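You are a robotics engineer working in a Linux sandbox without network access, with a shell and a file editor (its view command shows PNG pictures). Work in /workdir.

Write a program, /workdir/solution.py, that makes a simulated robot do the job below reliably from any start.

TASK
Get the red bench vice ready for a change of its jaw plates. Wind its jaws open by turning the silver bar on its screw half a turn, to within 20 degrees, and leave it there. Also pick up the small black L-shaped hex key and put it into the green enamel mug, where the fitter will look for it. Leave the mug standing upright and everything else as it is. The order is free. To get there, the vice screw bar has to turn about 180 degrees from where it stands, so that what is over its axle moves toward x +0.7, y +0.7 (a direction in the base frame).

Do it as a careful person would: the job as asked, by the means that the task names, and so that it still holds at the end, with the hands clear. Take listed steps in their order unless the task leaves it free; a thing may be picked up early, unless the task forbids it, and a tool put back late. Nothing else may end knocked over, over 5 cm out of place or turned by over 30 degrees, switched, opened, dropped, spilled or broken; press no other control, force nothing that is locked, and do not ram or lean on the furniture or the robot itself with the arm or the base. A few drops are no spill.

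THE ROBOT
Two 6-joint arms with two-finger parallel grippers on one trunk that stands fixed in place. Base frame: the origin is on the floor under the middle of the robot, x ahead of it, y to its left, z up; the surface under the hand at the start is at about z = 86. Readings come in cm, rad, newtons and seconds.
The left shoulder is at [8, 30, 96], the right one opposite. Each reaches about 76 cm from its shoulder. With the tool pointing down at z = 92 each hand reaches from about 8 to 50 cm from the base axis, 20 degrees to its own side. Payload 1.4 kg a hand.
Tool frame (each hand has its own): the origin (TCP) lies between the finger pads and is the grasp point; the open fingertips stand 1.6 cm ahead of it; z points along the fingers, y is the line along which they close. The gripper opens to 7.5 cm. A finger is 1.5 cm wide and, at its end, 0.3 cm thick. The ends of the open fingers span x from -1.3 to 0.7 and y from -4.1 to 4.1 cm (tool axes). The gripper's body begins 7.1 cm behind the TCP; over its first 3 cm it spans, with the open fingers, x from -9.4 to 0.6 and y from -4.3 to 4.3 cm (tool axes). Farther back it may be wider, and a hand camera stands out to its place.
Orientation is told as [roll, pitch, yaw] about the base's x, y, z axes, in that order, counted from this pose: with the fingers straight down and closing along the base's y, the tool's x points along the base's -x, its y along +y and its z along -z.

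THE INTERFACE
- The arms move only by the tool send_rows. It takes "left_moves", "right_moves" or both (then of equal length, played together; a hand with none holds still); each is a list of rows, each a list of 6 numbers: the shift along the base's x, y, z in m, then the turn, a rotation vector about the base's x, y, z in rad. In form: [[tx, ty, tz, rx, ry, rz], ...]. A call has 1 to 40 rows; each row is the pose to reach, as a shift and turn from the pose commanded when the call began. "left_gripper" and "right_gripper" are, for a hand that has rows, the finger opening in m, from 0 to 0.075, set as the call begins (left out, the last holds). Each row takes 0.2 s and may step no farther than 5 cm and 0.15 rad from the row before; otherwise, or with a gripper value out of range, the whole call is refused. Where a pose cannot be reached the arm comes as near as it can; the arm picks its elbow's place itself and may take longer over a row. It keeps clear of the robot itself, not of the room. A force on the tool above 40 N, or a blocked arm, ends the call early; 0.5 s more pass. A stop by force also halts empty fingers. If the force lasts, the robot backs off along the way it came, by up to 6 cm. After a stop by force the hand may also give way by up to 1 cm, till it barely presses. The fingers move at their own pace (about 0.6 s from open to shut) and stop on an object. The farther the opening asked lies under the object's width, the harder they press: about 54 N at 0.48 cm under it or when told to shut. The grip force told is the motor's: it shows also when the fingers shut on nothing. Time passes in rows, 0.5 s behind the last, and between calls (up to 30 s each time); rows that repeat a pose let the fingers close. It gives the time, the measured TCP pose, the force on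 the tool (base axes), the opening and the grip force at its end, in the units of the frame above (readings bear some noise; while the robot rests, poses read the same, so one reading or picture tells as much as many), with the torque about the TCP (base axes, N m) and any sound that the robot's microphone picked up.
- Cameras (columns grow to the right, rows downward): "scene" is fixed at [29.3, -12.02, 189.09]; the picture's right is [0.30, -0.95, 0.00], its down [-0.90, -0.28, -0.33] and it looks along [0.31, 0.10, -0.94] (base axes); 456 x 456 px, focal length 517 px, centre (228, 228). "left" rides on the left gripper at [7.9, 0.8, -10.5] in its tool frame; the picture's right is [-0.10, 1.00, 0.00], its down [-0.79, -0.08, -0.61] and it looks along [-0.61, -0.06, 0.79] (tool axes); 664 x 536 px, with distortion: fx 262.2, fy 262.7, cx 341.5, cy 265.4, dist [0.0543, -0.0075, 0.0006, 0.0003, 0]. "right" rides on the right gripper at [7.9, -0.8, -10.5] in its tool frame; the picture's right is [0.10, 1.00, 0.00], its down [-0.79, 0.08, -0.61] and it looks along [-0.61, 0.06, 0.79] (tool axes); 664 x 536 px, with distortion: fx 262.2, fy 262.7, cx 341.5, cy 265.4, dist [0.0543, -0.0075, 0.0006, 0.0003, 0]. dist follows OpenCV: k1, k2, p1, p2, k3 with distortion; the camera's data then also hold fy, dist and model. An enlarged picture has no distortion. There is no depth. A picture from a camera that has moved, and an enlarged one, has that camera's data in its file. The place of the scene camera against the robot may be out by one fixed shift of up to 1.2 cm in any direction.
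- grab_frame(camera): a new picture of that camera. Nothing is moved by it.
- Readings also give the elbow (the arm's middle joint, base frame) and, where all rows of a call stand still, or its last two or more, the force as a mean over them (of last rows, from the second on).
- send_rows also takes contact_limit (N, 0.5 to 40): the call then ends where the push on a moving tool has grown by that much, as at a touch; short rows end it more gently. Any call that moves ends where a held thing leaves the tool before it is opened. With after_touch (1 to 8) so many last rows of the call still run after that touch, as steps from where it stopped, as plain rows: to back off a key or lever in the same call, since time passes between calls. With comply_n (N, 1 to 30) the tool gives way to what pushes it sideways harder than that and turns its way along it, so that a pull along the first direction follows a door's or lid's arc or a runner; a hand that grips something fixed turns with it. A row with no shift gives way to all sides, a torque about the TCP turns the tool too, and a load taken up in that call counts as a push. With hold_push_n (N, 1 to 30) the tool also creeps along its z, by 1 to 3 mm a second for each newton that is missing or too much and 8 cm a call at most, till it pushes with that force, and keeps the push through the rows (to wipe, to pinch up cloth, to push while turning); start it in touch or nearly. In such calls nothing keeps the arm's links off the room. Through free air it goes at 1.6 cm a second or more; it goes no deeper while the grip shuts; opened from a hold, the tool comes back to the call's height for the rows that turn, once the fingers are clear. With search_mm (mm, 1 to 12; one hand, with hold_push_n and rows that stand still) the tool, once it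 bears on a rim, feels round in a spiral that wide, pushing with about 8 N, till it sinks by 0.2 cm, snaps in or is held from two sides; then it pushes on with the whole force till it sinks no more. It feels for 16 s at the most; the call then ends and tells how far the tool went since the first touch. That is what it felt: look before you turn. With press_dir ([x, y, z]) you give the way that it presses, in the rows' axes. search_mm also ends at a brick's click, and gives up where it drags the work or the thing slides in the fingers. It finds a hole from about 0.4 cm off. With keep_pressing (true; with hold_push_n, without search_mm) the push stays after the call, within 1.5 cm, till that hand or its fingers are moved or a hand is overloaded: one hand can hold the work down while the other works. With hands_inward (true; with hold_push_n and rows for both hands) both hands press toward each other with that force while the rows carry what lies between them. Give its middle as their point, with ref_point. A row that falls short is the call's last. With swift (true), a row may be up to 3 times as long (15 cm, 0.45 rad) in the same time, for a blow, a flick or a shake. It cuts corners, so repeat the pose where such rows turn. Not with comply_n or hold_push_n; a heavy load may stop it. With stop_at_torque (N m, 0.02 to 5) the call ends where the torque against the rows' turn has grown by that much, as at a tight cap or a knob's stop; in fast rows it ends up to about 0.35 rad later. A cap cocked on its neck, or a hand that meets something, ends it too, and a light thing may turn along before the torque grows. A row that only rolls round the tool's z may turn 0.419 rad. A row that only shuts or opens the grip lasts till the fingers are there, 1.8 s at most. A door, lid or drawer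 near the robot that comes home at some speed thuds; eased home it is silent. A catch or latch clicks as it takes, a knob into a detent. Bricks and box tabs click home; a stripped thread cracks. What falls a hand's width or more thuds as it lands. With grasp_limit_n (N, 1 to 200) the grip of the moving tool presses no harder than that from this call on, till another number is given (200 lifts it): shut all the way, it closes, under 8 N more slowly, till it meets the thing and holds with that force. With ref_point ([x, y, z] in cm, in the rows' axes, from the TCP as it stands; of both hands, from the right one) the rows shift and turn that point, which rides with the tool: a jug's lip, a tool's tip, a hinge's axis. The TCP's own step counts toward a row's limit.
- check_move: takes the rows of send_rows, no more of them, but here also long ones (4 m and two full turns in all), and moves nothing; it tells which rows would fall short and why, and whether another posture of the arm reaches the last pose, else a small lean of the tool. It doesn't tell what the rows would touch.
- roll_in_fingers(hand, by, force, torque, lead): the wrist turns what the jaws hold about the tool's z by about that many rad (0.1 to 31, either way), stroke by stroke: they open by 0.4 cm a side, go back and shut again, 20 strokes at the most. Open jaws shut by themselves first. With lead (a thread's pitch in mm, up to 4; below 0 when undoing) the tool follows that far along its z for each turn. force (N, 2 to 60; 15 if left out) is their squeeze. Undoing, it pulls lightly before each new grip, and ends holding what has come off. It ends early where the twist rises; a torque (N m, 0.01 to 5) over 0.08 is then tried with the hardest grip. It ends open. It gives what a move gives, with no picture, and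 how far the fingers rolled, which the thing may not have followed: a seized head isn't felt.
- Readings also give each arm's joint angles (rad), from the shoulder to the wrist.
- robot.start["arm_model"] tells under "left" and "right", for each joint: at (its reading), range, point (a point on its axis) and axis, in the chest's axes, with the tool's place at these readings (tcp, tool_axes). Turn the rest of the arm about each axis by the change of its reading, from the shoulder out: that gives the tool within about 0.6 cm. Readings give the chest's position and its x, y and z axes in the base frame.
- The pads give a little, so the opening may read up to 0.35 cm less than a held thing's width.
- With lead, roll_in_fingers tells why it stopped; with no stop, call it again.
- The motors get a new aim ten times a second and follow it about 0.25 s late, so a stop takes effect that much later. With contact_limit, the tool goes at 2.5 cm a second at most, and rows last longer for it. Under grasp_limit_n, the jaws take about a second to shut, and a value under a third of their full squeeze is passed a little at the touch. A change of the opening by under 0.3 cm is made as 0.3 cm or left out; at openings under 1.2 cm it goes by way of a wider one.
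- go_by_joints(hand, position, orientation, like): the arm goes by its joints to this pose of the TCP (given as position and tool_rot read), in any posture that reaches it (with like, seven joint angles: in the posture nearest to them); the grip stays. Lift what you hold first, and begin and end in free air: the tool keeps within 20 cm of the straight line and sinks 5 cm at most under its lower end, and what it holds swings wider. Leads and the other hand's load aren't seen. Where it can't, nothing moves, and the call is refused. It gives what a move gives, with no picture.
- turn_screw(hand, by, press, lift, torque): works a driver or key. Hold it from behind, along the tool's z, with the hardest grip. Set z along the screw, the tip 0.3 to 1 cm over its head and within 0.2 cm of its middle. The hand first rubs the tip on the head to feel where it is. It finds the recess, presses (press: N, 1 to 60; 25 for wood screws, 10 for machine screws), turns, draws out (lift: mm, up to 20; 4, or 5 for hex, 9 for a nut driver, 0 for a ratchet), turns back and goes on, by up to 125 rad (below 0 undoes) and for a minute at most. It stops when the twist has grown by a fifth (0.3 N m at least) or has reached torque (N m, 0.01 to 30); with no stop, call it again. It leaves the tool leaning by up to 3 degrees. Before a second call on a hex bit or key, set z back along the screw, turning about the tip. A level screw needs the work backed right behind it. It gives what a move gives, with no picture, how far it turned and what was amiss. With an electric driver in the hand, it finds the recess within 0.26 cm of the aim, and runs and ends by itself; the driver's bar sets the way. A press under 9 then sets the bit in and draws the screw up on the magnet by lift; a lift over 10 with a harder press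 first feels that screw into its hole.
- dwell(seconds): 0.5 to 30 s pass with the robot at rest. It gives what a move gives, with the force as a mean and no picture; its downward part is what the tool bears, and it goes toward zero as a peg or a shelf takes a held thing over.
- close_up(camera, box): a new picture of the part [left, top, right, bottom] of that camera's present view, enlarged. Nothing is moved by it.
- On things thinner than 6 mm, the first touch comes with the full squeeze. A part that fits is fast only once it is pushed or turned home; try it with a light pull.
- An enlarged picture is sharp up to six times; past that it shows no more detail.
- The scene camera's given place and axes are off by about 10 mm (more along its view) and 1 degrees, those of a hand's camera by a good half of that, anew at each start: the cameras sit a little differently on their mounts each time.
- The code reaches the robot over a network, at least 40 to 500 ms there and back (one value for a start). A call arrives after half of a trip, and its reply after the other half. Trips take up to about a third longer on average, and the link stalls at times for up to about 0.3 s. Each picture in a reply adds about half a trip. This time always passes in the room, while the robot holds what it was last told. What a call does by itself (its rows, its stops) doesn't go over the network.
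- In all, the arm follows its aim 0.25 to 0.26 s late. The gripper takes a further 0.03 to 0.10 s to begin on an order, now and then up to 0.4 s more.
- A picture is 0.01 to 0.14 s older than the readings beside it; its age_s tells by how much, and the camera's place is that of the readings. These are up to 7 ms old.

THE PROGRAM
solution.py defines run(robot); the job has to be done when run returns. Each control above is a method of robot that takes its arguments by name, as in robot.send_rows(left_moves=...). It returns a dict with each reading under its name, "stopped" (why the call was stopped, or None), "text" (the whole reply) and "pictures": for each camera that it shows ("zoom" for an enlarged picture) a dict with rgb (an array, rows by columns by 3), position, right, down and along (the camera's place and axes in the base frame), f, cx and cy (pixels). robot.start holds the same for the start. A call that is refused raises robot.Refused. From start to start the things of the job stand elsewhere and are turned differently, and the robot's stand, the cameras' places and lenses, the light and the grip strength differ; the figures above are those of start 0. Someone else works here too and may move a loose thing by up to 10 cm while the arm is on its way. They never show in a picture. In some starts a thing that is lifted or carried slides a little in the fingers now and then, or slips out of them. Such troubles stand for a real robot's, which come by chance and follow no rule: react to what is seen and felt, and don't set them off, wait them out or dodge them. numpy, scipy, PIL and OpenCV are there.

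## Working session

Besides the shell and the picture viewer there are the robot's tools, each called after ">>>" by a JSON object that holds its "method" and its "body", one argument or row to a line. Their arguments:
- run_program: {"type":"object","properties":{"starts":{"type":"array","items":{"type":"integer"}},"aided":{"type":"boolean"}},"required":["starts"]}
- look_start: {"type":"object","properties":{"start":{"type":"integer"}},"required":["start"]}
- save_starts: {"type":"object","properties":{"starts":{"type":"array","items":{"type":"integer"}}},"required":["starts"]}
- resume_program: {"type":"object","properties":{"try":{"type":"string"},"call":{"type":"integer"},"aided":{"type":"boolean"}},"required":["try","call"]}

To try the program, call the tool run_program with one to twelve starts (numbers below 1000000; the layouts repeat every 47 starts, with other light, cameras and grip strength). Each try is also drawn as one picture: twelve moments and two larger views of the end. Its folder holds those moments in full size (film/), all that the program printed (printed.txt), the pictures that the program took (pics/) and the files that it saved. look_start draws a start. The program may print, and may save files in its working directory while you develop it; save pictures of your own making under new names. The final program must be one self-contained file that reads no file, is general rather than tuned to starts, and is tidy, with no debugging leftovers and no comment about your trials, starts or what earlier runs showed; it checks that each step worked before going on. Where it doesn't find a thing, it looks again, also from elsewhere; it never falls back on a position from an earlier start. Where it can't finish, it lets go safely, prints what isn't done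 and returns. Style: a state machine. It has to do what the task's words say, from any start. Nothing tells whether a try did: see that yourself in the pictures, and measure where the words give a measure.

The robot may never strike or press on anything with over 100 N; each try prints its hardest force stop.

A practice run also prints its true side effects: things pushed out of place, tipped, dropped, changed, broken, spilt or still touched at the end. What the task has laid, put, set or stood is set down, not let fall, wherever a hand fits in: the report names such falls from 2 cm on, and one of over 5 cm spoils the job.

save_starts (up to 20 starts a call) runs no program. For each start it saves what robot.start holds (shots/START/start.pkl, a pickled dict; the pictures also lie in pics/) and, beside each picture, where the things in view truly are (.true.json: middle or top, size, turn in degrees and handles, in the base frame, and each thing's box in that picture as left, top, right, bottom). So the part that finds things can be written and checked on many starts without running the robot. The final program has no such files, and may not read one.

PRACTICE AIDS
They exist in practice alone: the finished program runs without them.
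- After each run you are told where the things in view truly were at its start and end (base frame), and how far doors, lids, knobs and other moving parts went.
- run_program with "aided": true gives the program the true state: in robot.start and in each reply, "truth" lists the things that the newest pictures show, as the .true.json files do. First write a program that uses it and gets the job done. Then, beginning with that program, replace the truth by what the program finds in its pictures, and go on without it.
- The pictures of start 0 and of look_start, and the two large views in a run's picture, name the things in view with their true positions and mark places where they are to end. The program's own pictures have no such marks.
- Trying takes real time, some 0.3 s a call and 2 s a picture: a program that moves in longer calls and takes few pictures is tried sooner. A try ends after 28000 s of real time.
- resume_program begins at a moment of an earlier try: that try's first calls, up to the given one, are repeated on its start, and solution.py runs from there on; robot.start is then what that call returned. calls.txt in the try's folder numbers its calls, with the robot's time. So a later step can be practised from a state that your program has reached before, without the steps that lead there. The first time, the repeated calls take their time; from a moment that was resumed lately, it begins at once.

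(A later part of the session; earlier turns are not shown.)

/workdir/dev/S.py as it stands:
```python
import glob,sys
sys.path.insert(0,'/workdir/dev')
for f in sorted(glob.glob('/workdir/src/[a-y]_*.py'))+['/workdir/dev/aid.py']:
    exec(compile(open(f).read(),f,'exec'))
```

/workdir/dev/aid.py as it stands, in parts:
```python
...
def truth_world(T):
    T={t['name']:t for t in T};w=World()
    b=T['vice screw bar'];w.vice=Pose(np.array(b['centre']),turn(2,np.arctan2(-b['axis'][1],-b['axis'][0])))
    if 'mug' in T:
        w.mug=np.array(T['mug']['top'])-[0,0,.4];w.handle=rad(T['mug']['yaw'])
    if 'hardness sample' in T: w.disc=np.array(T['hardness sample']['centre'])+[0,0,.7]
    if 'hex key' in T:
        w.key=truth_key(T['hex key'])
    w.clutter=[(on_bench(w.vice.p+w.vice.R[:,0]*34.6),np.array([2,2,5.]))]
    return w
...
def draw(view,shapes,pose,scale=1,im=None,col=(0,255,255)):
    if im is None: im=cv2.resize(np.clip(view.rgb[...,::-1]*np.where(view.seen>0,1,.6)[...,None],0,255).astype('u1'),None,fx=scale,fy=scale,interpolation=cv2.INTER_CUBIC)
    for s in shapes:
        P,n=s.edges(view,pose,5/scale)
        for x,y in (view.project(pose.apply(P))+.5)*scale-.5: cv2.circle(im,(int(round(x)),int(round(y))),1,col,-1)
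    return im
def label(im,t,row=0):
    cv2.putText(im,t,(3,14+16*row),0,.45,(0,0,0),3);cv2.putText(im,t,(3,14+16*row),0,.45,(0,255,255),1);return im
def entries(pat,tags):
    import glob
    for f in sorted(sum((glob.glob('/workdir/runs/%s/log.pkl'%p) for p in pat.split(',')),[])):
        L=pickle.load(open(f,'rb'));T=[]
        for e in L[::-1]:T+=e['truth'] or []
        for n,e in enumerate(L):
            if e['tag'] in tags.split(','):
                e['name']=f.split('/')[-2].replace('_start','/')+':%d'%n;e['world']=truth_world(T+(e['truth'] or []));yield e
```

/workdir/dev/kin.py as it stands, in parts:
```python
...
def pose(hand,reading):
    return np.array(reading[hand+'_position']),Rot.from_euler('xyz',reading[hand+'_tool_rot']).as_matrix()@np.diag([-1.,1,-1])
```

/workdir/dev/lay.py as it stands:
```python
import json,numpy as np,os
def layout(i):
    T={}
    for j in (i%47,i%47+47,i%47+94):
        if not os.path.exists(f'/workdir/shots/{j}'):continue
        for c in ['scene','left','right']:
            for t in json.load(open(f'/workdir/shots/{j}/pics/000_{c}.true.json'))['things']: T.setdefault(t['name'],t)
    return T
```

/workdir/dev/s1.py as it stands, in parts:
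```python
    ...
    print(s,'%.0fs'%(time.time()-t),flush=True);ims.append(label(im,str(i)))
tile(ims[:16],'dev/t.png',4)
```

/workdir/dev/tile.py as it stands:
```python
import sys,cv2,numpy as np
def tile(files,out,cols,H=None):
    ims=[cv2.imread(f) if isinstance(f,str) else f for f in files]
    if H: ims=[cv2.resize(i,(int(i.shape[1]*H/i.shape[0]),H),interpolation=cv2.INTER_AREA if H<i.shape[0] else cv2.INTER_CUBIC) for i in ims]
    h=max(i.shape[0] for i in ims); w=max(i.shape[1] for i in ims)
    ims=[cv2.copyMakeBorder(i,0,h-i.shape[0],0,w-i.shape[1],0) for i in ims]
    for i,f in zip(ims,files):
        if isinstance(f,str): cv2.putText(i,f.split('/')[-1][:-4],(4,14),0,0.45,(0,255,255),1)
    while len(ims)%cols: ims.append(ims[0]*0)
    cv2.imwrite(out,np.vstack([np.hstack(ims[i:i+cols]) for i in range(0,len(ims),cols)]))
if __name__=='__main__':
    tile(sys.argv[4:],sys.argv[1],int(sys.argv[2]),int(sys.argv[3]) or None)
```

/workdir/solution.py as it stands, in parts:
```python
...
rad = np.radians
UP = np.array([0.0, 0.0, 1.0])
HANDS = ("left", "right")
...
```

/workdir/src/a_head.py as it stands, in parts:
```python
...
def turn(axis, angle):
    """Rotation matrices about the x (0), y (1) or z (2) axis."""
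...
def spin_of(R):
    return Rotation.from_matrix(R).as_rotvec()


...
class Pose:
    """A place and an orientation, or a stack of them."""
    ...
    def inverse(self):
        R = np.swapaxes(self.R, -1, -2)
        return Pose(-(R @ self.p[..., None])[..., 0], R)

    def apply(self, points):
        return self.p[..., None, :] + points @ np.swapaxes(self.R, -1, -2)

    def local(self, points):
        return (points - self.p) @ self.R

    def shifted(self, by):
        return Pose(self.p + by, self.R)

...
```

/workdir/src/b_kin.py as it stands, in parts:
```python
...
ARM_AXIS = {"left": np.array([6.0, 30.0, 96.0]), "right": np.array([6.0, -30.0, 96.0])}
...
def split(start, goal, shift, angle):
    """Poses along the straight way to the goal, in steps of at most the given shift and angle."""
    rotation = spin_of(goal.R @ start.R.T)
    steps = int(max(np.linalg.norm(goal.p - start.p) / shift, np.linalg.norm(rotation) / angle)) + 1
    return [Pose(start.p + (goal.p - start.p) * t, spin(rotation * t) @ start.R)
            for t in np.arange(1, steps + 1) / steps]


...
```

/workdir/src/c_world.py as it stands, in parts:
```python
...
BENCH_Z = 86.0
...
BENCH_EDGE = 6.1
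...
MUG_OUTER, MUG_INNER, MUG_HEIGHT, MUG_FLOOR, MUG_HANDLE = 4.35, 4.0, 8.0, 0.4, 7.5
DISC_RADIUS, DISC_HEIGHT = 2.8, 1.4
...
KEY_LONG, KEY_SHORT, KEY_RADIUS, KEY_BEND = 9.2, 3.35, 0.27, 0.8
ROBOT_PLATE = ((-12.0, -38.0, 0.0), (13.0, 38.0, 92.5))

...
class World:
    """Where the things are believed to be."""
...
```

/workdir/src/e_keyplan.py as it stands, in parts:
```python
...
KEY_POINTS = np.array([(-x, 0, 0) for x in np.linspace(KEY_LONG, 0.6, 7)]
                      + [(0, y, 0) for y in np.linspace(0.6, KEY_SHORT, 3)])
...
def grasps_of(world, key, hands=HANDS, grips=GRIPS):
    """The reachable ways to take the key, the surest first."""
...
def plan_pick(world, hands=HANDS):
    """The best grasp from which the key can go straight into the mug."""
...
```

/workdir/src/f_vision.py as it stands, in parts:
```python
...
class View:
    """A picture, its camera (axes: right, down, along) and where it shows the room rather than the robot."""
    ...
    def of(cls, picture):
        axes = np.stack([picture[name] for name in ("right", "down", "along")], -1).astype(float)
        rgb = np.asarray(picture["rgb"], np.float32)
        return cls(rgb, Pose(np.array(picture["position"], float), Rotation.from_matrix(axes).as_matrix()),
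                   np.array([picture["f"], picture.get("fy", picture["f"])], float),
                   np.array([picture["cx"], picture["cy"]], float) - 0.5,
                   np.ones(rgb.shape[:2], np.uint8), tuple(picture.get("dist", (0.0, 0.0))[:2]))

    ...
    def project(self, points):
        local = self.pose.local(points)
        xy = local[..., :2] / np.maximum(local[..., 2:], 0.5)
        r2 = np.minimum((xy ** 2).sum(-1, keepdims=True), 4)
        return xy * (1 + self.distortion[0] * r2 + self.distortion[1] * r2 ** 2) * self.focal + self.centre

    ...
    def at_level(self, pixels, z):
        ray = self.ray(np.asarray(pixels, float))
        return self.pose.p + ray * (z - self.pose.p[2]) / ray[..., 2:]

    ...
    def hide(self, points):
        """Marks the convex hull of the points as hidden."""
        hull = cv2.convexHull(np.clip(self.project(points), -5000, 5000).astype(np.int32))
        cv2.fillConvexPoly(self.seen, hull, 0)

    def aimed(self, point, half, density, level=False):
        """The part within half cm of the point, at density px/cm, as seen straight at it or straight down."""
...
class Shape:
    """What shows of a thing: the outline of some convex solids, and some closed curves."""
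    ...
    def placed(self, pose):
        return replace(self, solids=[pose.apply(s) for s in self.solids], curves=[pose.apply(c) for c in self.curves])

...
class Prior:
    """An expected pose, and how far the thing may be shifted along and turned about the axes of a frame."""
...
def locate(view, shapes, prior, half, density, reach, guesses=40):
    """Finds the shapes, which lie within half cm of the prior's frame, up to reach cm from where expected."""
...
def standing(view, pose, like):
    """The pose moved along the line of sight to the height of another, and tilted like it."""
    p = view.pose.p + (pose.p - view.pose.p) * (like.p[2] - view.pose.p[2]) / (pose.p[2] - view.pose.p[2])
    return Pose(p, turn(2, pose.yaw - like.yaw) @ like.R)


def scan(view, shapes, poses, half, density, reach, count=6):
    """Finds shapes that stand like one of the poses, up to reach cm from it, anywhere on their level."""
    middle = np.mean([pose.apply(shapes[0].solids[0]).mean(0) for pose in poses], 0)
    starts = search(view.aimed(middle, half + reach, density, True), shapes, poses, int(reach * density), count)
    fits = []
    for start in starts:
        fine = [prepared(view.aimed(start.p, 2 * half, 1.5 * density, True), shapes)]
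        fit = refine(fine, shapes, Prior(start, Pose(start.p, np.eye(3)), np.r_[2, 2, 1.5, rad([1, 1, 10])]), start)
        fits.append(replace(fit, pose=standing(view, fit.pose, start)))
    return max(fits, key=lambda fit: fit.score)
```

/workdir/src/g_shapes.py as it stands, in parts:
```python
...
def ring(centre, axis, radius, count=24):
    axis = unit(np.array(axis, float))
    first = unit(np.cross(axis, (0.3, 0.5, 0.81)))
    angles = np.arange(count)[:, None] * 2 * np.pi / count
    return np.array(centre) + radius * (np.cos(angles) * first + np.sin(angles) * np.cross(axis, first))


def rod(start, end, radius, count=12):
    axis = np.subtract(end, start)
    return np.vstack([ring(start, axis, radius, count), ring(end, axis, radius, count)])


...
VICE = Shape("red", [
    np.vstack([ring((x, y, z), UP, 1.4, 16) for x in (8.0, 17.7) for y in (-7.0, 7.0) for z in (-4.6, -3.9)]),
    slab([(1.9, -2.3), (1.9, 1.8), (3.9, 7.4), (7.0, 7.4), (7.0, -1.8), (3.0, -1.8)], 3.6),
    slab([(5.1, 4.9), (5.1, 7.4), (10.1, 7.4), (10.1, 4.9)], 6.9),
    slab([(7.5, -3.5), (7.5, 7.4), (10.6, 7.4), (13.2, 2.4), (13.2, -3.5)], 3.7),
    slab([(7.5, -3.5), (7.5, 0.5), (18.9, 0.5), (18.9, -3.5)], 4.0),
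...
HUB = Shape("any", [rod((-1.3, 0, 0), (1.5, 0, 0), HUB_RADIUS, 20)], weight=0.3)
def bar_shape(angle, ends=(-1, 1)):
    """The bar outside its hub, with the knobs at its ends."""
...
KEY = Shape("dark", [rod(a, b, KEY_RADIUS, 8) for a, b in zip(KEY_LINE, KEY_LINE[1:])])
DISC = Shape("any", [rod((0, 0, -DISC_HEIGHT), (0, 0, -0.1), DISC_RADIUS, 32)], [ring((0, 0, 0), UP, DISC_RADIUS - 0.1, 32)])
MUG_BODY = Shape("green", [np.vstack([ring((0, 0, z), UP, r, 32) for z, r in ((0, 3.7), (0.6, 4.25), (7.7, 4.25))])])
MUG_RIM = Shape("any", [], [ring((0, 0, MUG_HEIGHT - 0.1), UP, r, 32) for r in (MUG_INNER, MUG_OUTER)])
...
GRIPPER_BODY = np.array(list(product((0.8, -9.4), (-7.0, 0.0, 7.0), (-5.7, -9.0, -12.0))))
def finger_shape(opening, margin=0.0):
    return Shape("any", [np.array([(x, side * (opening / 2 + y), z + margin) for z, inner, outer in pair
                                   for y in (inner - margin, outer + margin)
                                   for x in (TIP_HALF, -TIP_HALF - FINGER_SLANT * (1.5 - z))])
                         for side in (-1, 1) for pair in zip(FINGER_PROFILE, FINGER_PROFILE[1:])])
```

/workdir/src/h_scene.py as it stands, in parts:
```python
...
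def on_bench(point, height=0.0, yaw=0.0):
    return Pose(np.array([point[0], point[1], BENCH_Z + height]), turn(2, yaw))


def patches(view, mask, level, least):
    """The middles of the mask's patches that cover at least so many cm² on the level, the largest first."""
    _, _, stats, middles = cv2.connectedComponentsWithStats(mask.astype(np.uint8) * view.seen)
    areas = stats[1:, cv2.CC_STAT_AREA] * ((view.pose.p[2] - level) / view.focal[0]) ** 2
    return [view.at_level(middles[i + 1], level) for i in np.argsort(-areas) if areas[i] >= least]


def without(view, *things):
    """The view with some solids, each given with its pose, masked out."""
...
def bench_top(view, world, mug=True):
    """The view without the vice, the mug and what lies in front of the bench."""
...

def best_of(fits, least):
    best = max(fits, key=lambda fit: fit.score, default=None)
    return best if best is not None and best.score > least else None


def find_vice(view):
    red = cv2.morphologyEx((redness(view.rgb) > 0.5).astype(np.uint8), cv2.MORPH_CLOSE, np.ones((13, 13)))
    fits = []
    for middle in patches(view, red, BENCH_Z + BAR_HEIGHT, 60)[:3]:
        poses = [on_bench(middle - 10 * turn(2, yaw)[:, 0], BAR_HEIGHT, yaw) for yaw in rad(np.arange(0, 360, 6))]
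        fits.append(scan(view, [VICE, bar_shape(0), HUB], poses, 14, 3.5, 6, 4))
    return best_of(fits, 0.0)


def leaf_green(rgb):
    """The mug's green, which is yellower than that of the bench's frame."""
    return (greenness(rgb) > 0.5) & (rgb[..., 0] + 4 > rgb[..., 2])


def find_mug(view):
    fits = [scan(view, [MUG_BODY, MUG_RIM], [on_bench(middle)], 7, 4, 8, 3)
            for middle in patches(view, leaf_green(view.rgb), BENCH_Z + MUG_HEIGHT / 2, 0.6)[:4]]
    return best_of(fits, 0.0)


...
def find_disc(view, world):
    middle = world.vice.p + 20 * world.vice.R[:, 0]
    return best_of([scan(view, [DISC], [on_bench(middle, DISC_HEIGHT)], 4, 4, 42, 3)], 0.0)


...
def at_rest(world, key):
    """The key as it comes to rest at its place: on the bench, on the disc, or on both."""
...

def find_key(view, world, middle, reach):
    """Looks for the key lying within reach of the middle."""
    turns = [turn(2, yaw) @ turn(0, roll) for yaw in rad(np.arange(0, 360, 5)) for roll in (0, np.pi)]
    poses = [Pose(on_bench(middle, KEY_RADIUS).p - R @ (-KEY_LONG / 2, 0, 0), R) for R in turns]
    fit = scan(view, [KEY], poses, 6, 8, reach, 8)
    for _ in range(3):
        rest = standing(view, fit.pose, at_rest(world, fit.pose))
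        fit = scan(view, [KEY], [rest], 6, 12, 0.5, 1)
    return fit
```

View /workdir/dev/t2.png

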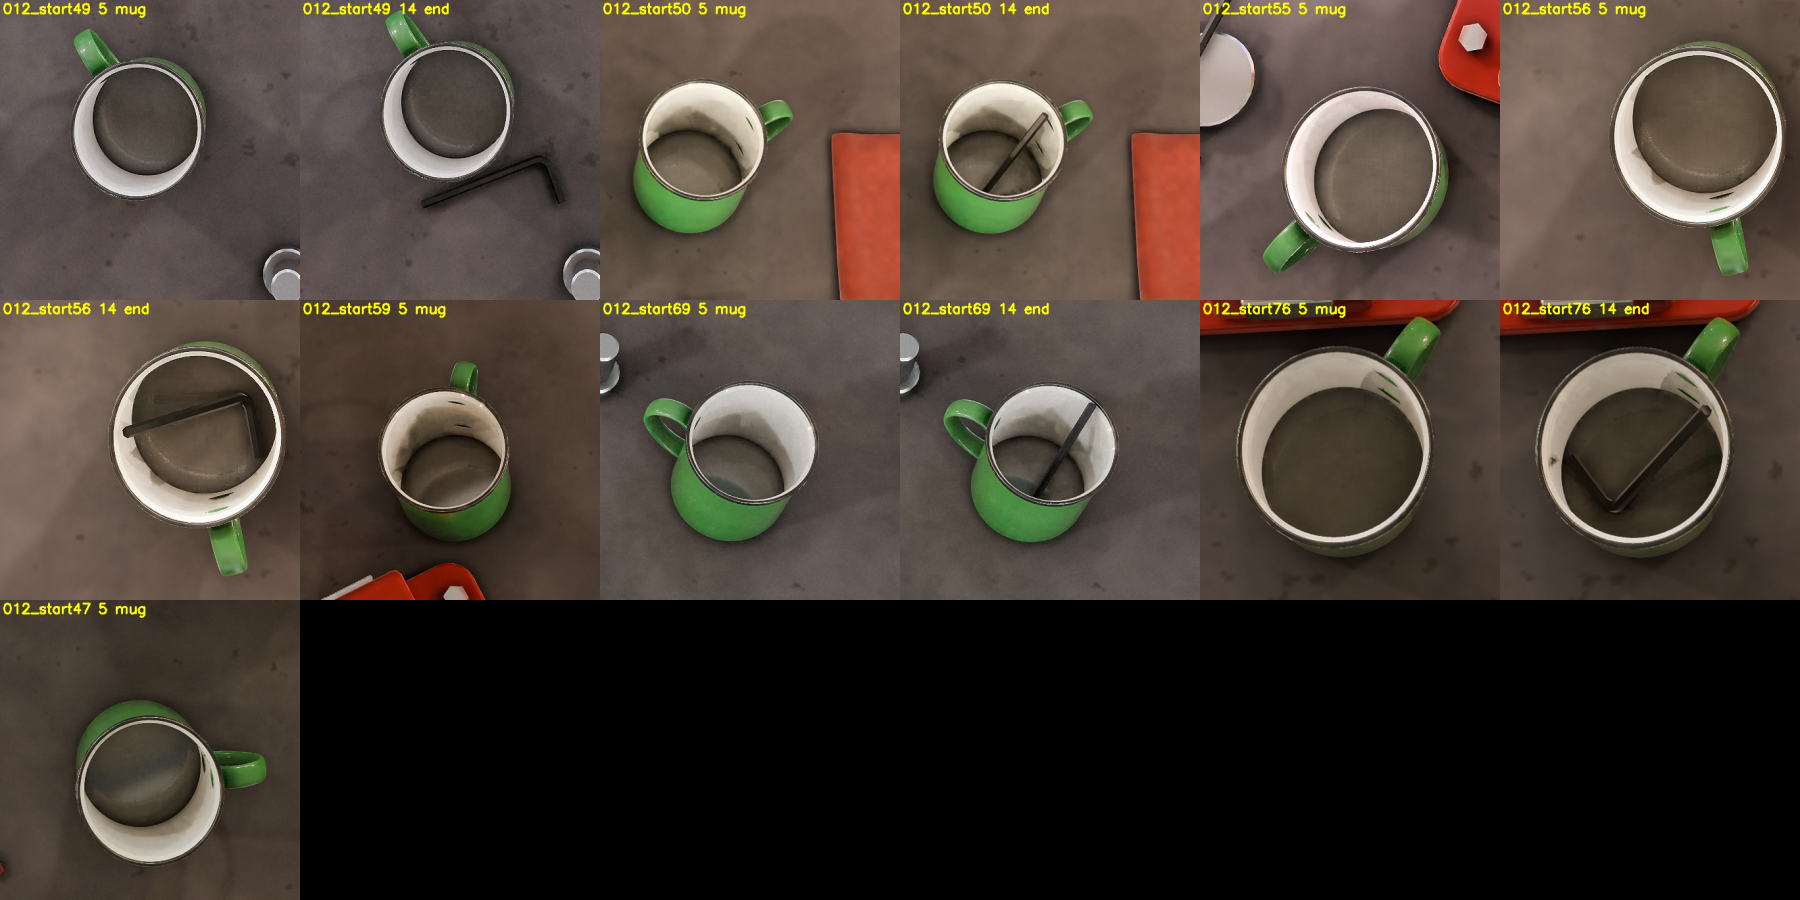

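```bash
cd /workdir && python3 - <<'E'
s=open('src/f_vision.py').read()
s=s.replace('''        fits.append(replace(fit, pose=standing(view, fit.pose, start)))
    return max(fits, key=lambda fit: fit.score)''','''        fits.append(replace(fit, pose=standing(view, fit.pose, start)))
    return sorted(fits, key=lambda fit: -fit.score)''')
s=s.replace('anywhere on their level."""','the best fit first."""')
open('src/f_vision.py','w').write(s)
s=open('src/h_scene.py').read()
s=s.replace('''def best_of(fits, least):
    best = max(fits, key=lambda fit: fit.score, default=None)
    return best if best is not None and best.score > least else None''','''def best_of(fits, least):
    return max((fit for fit in fits if fit.score > least), key=lambda fit: fit.score, default=None)''')
s=s.replace("fits.append(scan(view, [VICE, bar_shape(0), HUB], poses, 14, 3.5, 6, 4))\n    return best_of(fits, 0.0)","fits += scan(view, [VICE, bar_shape(0), HUB], poses, 14, 3.5, 6, 4)\n    return best_of(fits, 0.42)")
s=s.replace('''    fits = [scan(view, [MUG_BODY, MUG_RIM], [on_bench(middle)], 7, 4, 8, 3)
            for middle in patches(view, leaf_green(view.rgb), BENCH_Z + MUG_HEIGHT / 2, 0.6)[:4]]
    return best_of(fits, 0.0)''','''    fits = []
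    for middle in patches(view, leaf_green(view.rgb), BENCH_Z + MUG_HEIGHT / 2, 0.6)[:4]:
        fits += scan(view, [MUG_BODY, MUG_RIM], [on_bench(middle)], 7, 4, 8, 3)
    return best_of([fit for fit in fits if fit.quality[1] > 0.55], 0.3)''')
s=s.replace("return best_of([scan(view, [DISC], [on_bench(middle, DISC_HEIGHT)], 4, 4, 42, 3)], 0.0)","return best_of(scan(view, [DISC], [on_bench(middle, DISC_HEIGHT)], 4, 4, 42, 3), 0.5)")
a=s.index('def find_key(')
s=s[:a]+'''def find_key(view, world, middle, reach):
    """Looks for the key lying on the bench or the disc, within reach of the middle."""
    turns = [turn(2, yaw) @ turn(0, roll) for yaw in rad(np.arange(0, 360, 5)) for roll in (0, np.pi)]
    poses = [Pose(on_bench(middle, KEY_RADIUS).p - R @ KEY_MIDDLE, R) for R in turns]
    fits = [fit for fit in scan(view, [KEY], poses, 6, 8, reach, 10)
            if world.vice.local(fit.pose.apply(KEY_POINTS).mean(0))[0] > BENCH_EDGE - 0.5][:3]
    for _ in range(3):
        fits = [scan(view, [KEY], [standing(view, fit.pose, at_rest(world, fit.pose))], 6, 12, 0.5, 1)[0] for fit in fits]
    return best_of(fits, 0.0)


def key_in_mug(view, mug):
    """How clearly a straight dark rod shows through the mug's mouth."""
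    mouth = replace(view, seen=np.ones_like(view.seen))
    mouth.hide(ring(mug + MUG_HEIGHT * UP, UP, MUG_INNER - 0.2))
    view = replace(view, seen=view.seen * (1 - mouth.seen))
    middle = view.at_level(view.project(mug + MUG_HEIGHT * UP), BENCH_Z + 4)
    poses = [Pose(middle, turn(2, yaw)) for yaw in rad(np.arange(0, 180, 6))]
    return scan(view, [KEY_PIECE], poses, 3, 10, 3.5)[0].score


'''
open('src/h_scene.py','w').write(s)
s=open('src/g_shapes.py').read()
s=s.replace("DISC = Shape(","KEY_PIECE = Shape(\"dark\", [rod((-2, 0, 0), (2, 0, 0), KEY_RADIUS, 8)])\nDISC = Shape(")
open('src/g_shapes.py','w').write(s)
s=open('src/c_world.py').read()
s=s.replace("ROBOT_PLATE =","KEY_MIDDLE = np.array([-KEY_LONG / 2, 0.0, 0.0])\nROBOT_PLATE =")
open('src/c_world.py','w').write(s)
E
cat > dev/s2.py <<'E'
from S import *
for e in entries('012*','key'):
    v=View.of(e['pic']);T=e['world']
    w=World(vice=T.vice);d=scan(v,[DISC],[on_bench(T.disc,DISC_HEIGHT)],4,8,4,2)[0];w.disc=d.pose.p;w.vice=T.vice.shifted(w.disc-T.disc)
    f=find_key(bench_top(v,w),w,w.disc,4);g=find_key(without(bench_top(v,w),(KEY.solids,f.pose)),w,w.disc,4)
    print(e['name'],'disc %.2f key %.2f next %.2f'%(d.score,f.score,g.score if g else 0),(f.pose.p-w.disc)-(T.key.p-T.disc))
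for e in entries('012*','mug,end'):
    v=View.of(e['pic']);f=find_mug(v);print(e['name'],e['tag'],f and f.quality,f and '%.2f'%key_in_mug(v,f.pose.p))
E
python3 dev/s2.py
cat > dev/h1.py <<'E'
from S import *
from tile import tile
I=Pose(np.zeros(3),np.eye(3));M={}
def toolview(e):
    v=View.of(e['pic']);v.pose=Pose(*e['tool']).inverse()@v.pose;return v
def calib(es):
    v=toolview(es[0]);v.hide(GRIPPER_BODY)
    pr=Prior(I,v.pose,np.r_[.35,.35,.7,rad([.5]*3)])
    f=locate(v,[finger_shape(es[0]['opening'])],replace(pr,frame=Pose(np.array([0,0,-1.]),v.pose.R)),7,11,1.2,20)
    return f.pose.inverse()@v.pose,f
for e in entries('012*,013*','start'):
    m,f=calib([e]);M[e['name'].split(':')[0],e['cam']]=m,f.score
def handview(e):
    v=View.of(e['pic']);tool=Pose(*e['tool']);m=M.get((e['name'].split(':')[0],e['cam']))
    if m:v.pose=tool@m[0]
    for s in finger_shape(e['opening'],.12).solids+[GRIPPER_BODY]:v.hide(tool.apply(s))
    return v,tool,m[1] if m else 0
if __name__=='__main__':
  ims=[]
  for e in entries('012*','look,at'):
    v,tool,cq=handview(e);T=truth_world(e['truth']+[t for t in pickle.load(open('runs/%s/log.pkl'%e['name'].split(':')[0].replace('/','_start'),'rb'))[2]['truth'] if t['name'] not in[u['name'] for u in e['truth']]]+[dict(name='vice screw bar',centre=[0,0,0],axis=[1,0,0])])
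    if T.key is None or T.disc is None:continue
    sh=[KEY,DISC.placed(T.key.inverse()@on_bench(T.disc,DISC_HEIGHT))]
    mid=T.key.p+T.key.R@KEY_MIDDLE;pr=Prior(T.key,Pose(mid,np.eye(3)),np.r_[1.5,1.5,1.5,rad([3.5]*3)])
    f=locate(v,sh,pr,7,7,4,60);C=T.key@f.pose.inverse();n=C@tool
    print(e['name'],e['tag'],e['cam'][0],'cal %.2f'%cq,f.quality,f.share,'shift',n.p-tool.p,'twist',np.degrees(spin_of(C.R)),'in tool',np.degrees(spin_of(C.R)@tool.R))
    a=v.aimed(mid,11,18);ims.append(label(draw(a,sh,f.pose),e['name']))
  tile(ims[:20],'dev/t.png',5)
E
python3 dev/h1.py
```

```text
012/47:4 disc 0.89 key 0.69 next 0.67 [-0.04  0.08 -0.03]
012/48:4 disc 0.80 key 0.80 next 0.52 [ 0.12 -0.05 -0.03]
012/49:4 disc 0.85 key 0.80 next 0.56 [ 0.07  0.02 -0.03]
012/50:4 disc 0.82 key 0.77 next 0.44 [-0.1   0.06 -0.03]
012/52:4 disc 0.77 key 0.85 next 0.64 [ 0.13  0.02 -0.03]
012/55:4 disc 0.78 key 0.84 next 0.52 [-0.11  0.01 -0.03]
012/56:4 disc 0.81 key 0.85 next 0.56 [-0.02 -0.04 -0.03]
012/59:4 disc 0.75 key 0.76 next 0.57 [-0.02 -0.1  -0.03]
012/60:4 disc 0.78 key 0.84 next 0.42 [-0.11 -0.04 -0.03]
012/63:4 disc 0.83 key 0.71 next 0.39 [-0.04 -0.03 -0.03]
012/69:4 disc 0.82 key 0.76 next 0.47 [ 0.03  0.04 -0.03]
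012/76:4 disc 0.78 key 0.83 next 0.60 [ 0.03 -0.16 -0.03]
012/47:5 mug [0.29 0.95] 0.71
012/48:5 mug [0.29 0.91] 0.70
012/49:5 mug [0.17 0.94] 0.67
012/49:14 end [0.14 0.95] 0.68
012/50:5 mug [0.4  0.89] 0.72
012/50:14 end [0.4 0.9] 0.78
012/52:5 mug [0.4 0.9] 0.70
012/55:5 mug [0.13 0.95] 0.63
012/56:5 mug [0.04 0.95] 0.67
012/56:14 end [0.05 0.95] 0.81
012/59:5 mug [0.31 0.93] 0.71
012/63:5 mug [0.39 0.9 ] 0.67
012/69:5 mug [0.39 0.87] 0.69
012/69:14 end [0.39 0.85] 0.81
012/76:5 mug [-0.    0.96] 0.55
012/76:14 end [-0.    0.96] 0.86
012/47:7 look r cal 0.41 [0.75 0.83] [1. 1.] shift [-0.67 -0.19  0.24] twist [ 5.86 -7.95 -2.91] in tool [8.82 0.97 5.22]
012/47:9 at r cal 0.41 [0.58 0.87] [1. 1.] shift [-0.42  0.34  0.59] twist [-1.02 -0.5   2.98] in tool [ 0.56  0.6  -3.09]
012/48:7 look l cal 0.46 [0.78 0.61] [1. 1.] shift [ 0.02  0.2  -0.83] twist [5.14 0.08 0.67] in tool [-4.23  0.63  2.93]
012/48:9 at l cal 0.46 [0.33 0.72] [0.86 1.  ] shift [-2.02  1.8  -0.93] twist [-4.85 -6.02 -0.74] in tool [ 3.59 -6.5  -2.29]
012/49:7 look r cal 0.43 [0.78 0.74] [1. 1.] shift [-0.08  0.7  -0.4 ] twist [ 0.16 -0.42 -1.58] in tool [ 0.55 -0.67  1.39]
012/49:9 at r cal 0.43 [0.68 0.62] [0.97 0.89] shift [-0.04  0.32 -0.27] twist [ 0.32  1.9  -1.73] in tool [-0.68  1.09  2.25]
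012/50:7 look r cal 0.49 [0.69 0.66] [1. 1.] shift [ 0.2  -0.44 -0.28] twist [-0.14  0.64  0.98] in tool [-0.44  0.62 -0.9 ]
012/50:9 at r cal 0.49 [0.67 0.54] [0.9  0.65] shift [-1.02  0.17  0.2 ] twist [-3.19  3.48 -1.38] in tool [ 3.67  3.11 -1.05]
012/52:7 look r cal 0.55 [0.87 0.69] [1.   0.52] shift [-0.32 -1.71 -0.82] twist [-3.01  1.58  4.67] in tool [-3.38  3.12 -3.49]
012/52:9 at r cal 0.55 [0.5  0.67] [0.98 0.53] shift [-0.62  0.84 -1.88] twist [ 1.75 -1.76 -1.74] in tool [ 1.4  -2.46  1.08]
012/55:7 look r cal 0.44 [0.43 0.74] [1. 1.] shift [ 0.07 -0.68  1.57] twist [ 3.37 -6.19 -3.16] in tool [-2.67 -1.26  7.13]
012/55:9 at r cal 0.44 [0.49 0.78] [1.   0.56] shift [ 0.18  1.2  -1.  ] twist [-4.43 -6.75 -1.38] in tool [-0.76 -7.69  2.72]
012/56:7 look l cal 0.43 [0.93 0.75] [0.98 1.  ] shift [ 0.35  0.23 -0.11] twist [-0.12  3.51  0.72] in tool [ 3.48  0.23 -0.83]
012/56:9 at l cal 0.43 [0.95 0.7 ] [1.   0.95] shift [-0.04  0.07 -0.1 ] twist [-1.51  4.32 -0.43] in tool [ 4.13 -1.59 -1.22]
012/59:7 look l cal 0.47 [0.79 0.58] [1. 1.] shift [-2.26  0.32 -5.01] twist [-3.83  0.56 -1.62] in tool [4.1  0.4  0.77]
012/59:9 at l cal 0.47 [0.82 0.58] [1. 1.] shift [-2.07  0.5  -4.86] twist [-3.74  0.77 -1.97] in tool [4.1  0.59 1.13]
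012/63:7 look l cal 0.50 [0.48 0.64] [1. 1.] shift [ 0.12  1.   -1.15] twist [ 7.57  0.65 -1.25] in tool [-3.56  1.44  6.68]
012/63:9 at l cal 0.50 [0.46 0.61] [1.   0.85] shift [-0.92 -1.04 -1.18] twist [ 4.67 -0.96 -0.5 ] in tool [-2.46 -0.45  4.09]
012/69:7 look r cal 0.35 [0.78 0.85] [1. 1.] shift [-0.91 -0.49  0.57] twist [  7.17 -10.71  -3.63] in tool [11.5   1.18  6.76]
012/69:9 at r cal 0.35 [0.71 0.87] [1. 1.] shift [-0.62  0.43  0.42] twist [  4.39 -11.5   -3.47] in tool [10.4   3.81  6.39]
012/76:7 look l cal 0.35 [0.58 0.71] [1. 1.] shift [-0.19  0.26  0.17] twist [3.29 1.24 1.32] in tool [ 1.41  3.39 -0.8 ]
012/76:9 at l cal 0.35 [0.78 0.48] [0.84 0.51] shift [ 0.17  1.44 -0.17] twist [-0.51  2.12 -0.4 ] in tool [ 1.44 -0.83 -1.46]
```

View /workdir/dev/t.png

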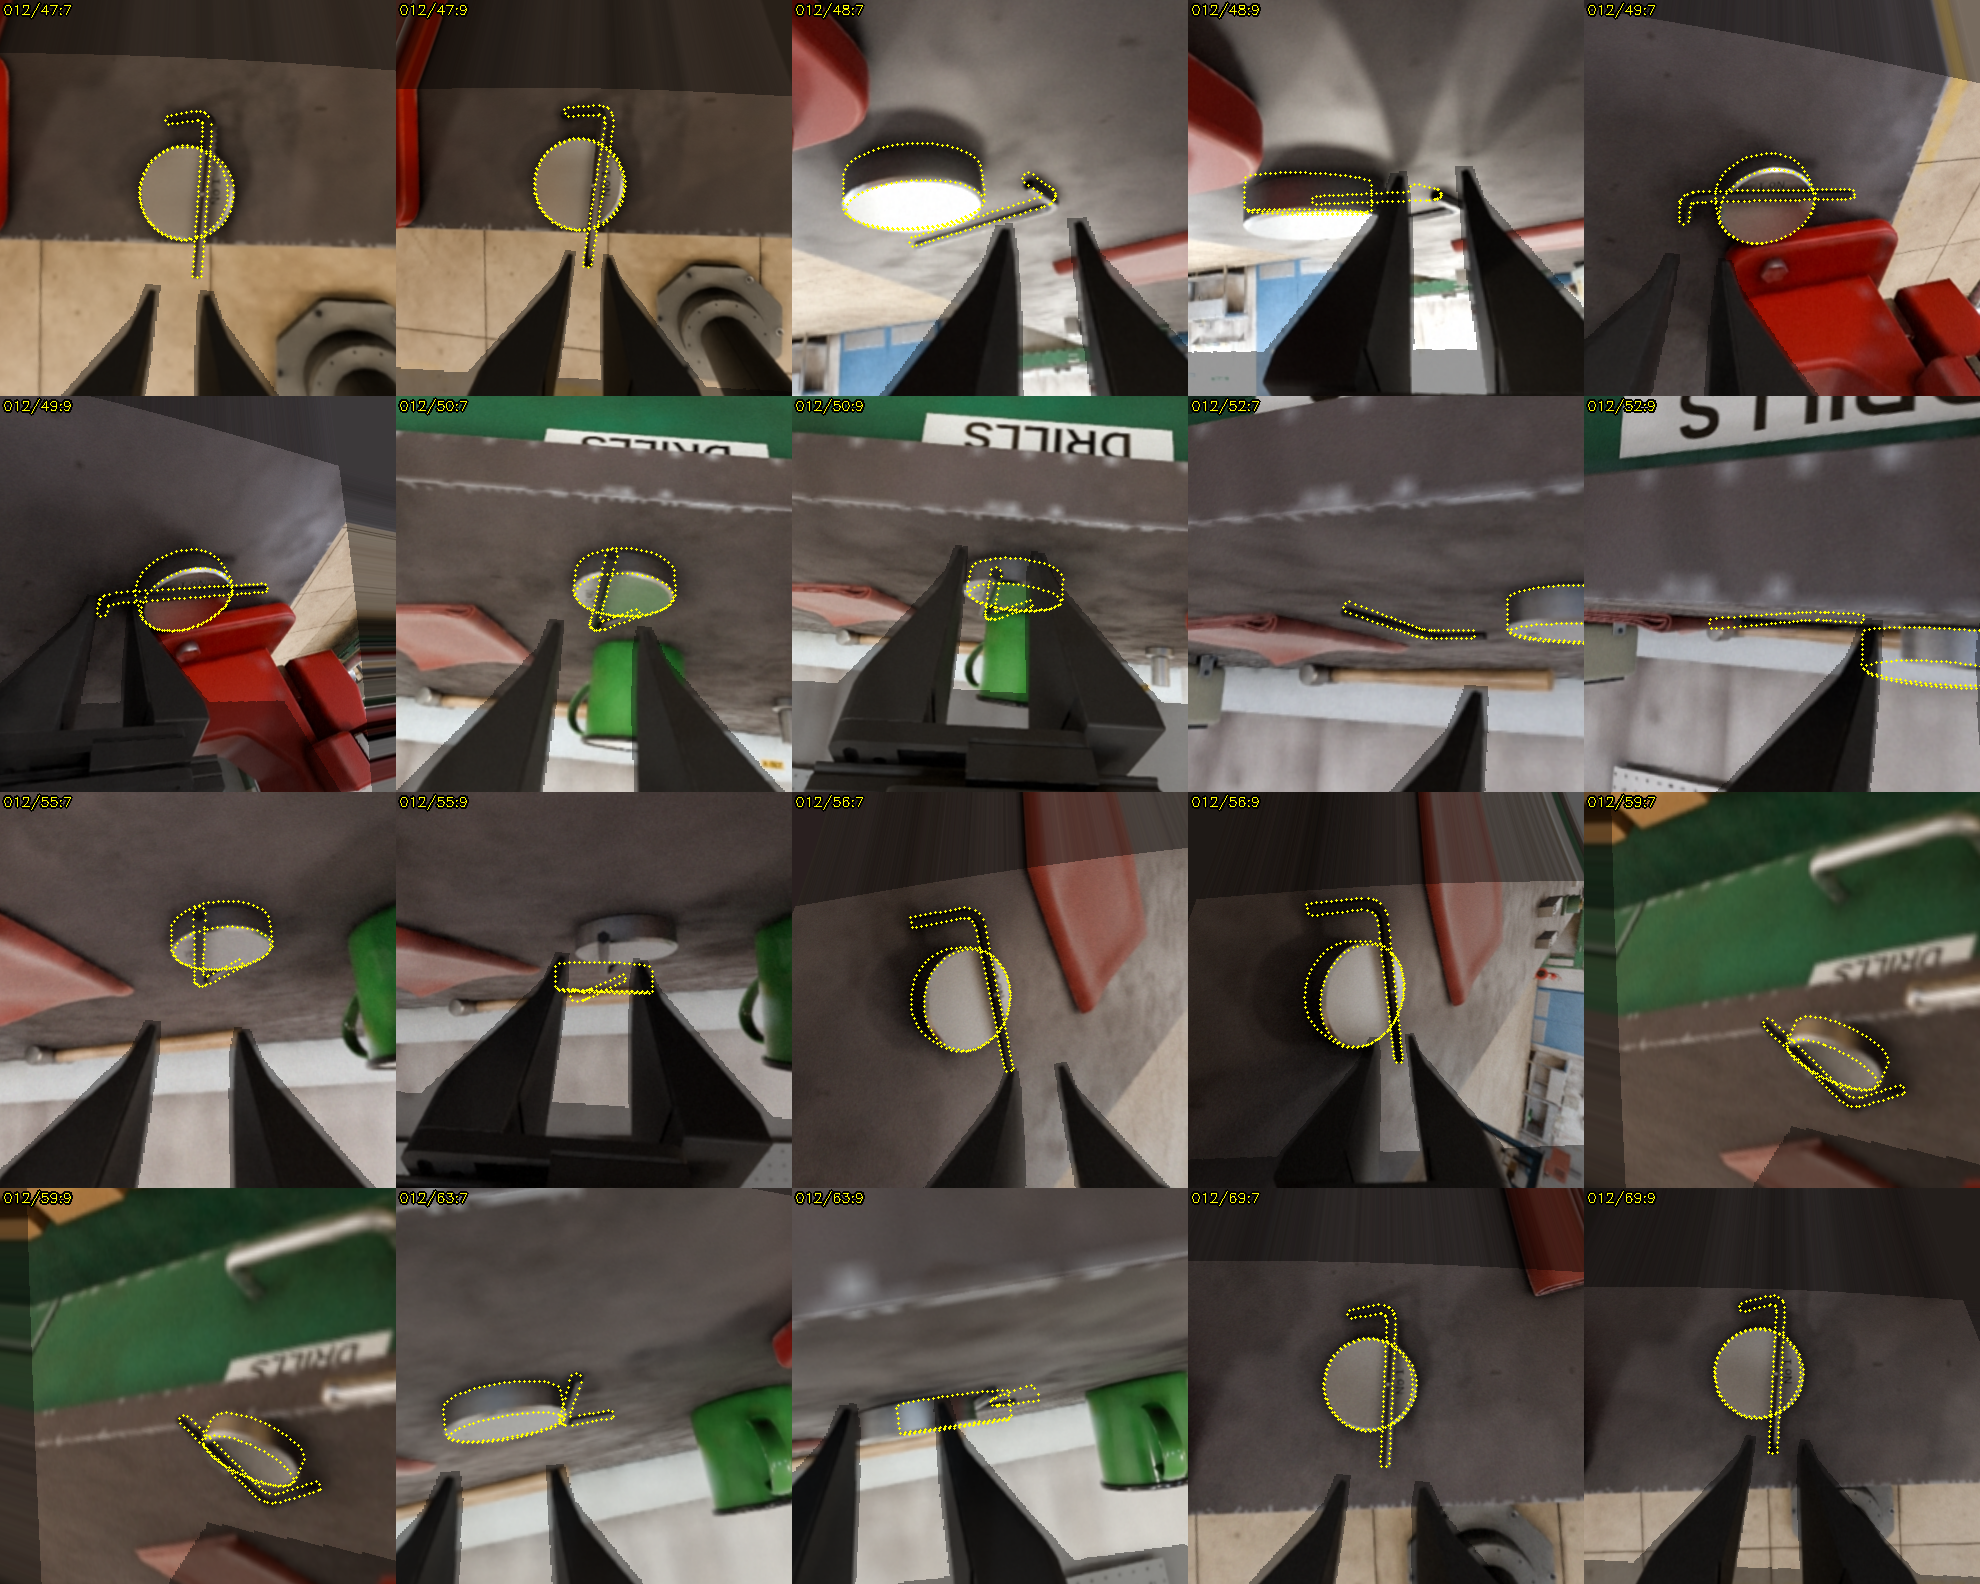

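```bash
cd /workdir && cat dev/p1.py dev/p2.py; cat > dev/p3.py <<'E'
from S import *
from lay import layout
import time
for i in range(47):
    w=truth_world(layout(i).values())
    if w.mug is None or w.key is None or w.disc is None: print(i,'no truth');continue
    t=time.time();c,g,p=plan_pick(w);d=lambda P:[int(np.linalg.norm((P-ARM_AXIS[h])[:2])) for h in HANDS]
    if g is None or c>6: print(i,'yaw',round(np.degrees(w.vice.yaw)),'bar',w.vice.p[:2],'disc',w.disc[:2],d(w.disc),'mug',w.mug[:2],d(w.mug),'%.1f'%c,g and (g.hand,*[float(x) for x in g.info]),p and p[2],{(G.hand,G.info[0]) for G in grasps_of(w,w.key)} if g is None else '','%.1fs'%(time.time()-t))
E
python3 dev/p3.py | sed 's/np.float64//g'
```

```text
from S import *
from lay import layout
import time
for i in range(int(sys.argv[1]),47,2):
    T=layout(i)
    if 'mug' not in T or 'hardness sample' not in T: continue
    w=truth_world(T.values());t=time.time()
    c,g,p=plan_pick(w)
    G=grasps_of(w,w.key)
    print(i,round(T['hex key']['yaw']),'%.1f'%c,*(() if g is None else (g.hand[0],'%.1f b%.2f'%(g.cost,g.bite),[float(x) for x in g.info],'| %.1f'%p[0],[float(x) for x in p[2][:4]],p[2][4])),'|| best %.1f'%G[0].cost,G[0].hand[0],[int(x) for x in G[0].info[:3]],'%.0fs'%(time.time()-t),flush=True)
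from S import *
from lay import layout
import time
rng=np.random.default_rng(int(sys.argv[1]))
def twisted(w,key):
    G=[]
    for d in (0,15,-15,30,-30,45,-45):
        for n,(pt,dr) in enumerate(GRIPS):
            c=key.p+key.R@pt;Z=turn(2,rad(d));k=Pose(c+Z@(key.p-c),Z@key.R)
            P=k.apply(KEY_POINTS)+UP*.5
            if d and w.distance(P).min()<.3: continue
            for g in grasps_of(w,k,grips=[(pt,dr)]):
                if abs(g.info[1])<5:
                    g.cost+=abs(d)/30;g.info=(n,d)+g.info[2:];G.append(g)
    return sorted(G,key=lambda g:g.cost)
for i in range(int(sys.argv[1]),47,2):
    T=layout(i)
    if 'mug' not in T or 'hardness sample' not in T: continue
    w=truth_world(T.values());k0=w.key;n=0
    for _ in range(200):
        c=k0.p+k0.R@[-4.5,1.4,0];Z=turn(2,rad(rng.uniform(-20,20)));a=rng.uniform(0,7);d=rng.uniform(5,10)*np.array([np.cos(a),np.sin(a),0])
        p=c+d+Z@(k0.p-c);p[2]=86.27;key=Pose(p,Z@turn(2,k0.yaw));P=key.apply(KEY_POINTS)
        if w.vice.local(P)[:,0].min()<6.5 or w.distance(P+UP*.6).min()<.6: continue
        G=twisted(w,key);known={};best=(np.inf,None,None)
        for g in G:
            if g.cost>best[0]:break
            kind=(g.hand,g.info[0],*np.round(g.held.R[:,0],1))
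            if kind not in known:known[kind]=plan_placing(w,g.hand,g.held)
            if g.cost+known[kind][0]<best[0]:best=(g.cost+known[kind][0],g,known[kind])
        dist=min(np.hypot(*(P-ARM_AXIS[h])[:,:2].T).min() for h in HANDS)
        print(i,round(T['hex key']['yaw']),'d%.0f'%dist,'NOGRASP' if not G else 'NOPLACE' if best[1] is None else 'ok %.1f %s %s lift %.1f'%(best[0],best[1].hand[0],[int(x) for x in best[1].info[:4]],best[2][2][0]),flush=True)
        n+=1
        if n==4:break
5 yaw 45 bar [47.4  4.9] disc [70.9  5.5] [69, 73] mug [81.5 32.4] [75, 97] inf None None {('right', 0), ('right', 3), ('right', 4)} 0.4s
6 yaw 0 bar [52. 15.] disc [61.1 -6. ] [65, 60] mug [79.2  7.3] [76, 82] 7.0 ('left', 0.0, 0.0, 45.0, 1.0, 7.1) ((5.5), (2.8), (0.2), (0.17), [116.0, 20.0, -107.0])  1.6s
22 no truth
24 no truth
26 yaw 45 bar [47.4 -2.1] disc [67.9  1.4] [68, 69] mug [66.  26.2] [60, 82] inf None None {('right', 5), ('right', 1), ('right', 4), ('right', 3), ('right', 0)} 0.5s
35 no truth
36 yaw 90 bar [ 50. -13.] disc [62.3  4. ] [62, 65] mug [48.7 12.6] [46, 60] 8.6 ('left', 0.0, -30.0, -53.0, -1.0, 1.0) ((4.5), (2.0), (0.8), (0.15), [170.0, -15.0, -79.0])  0.3s
42 no truth
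46 no truth
```

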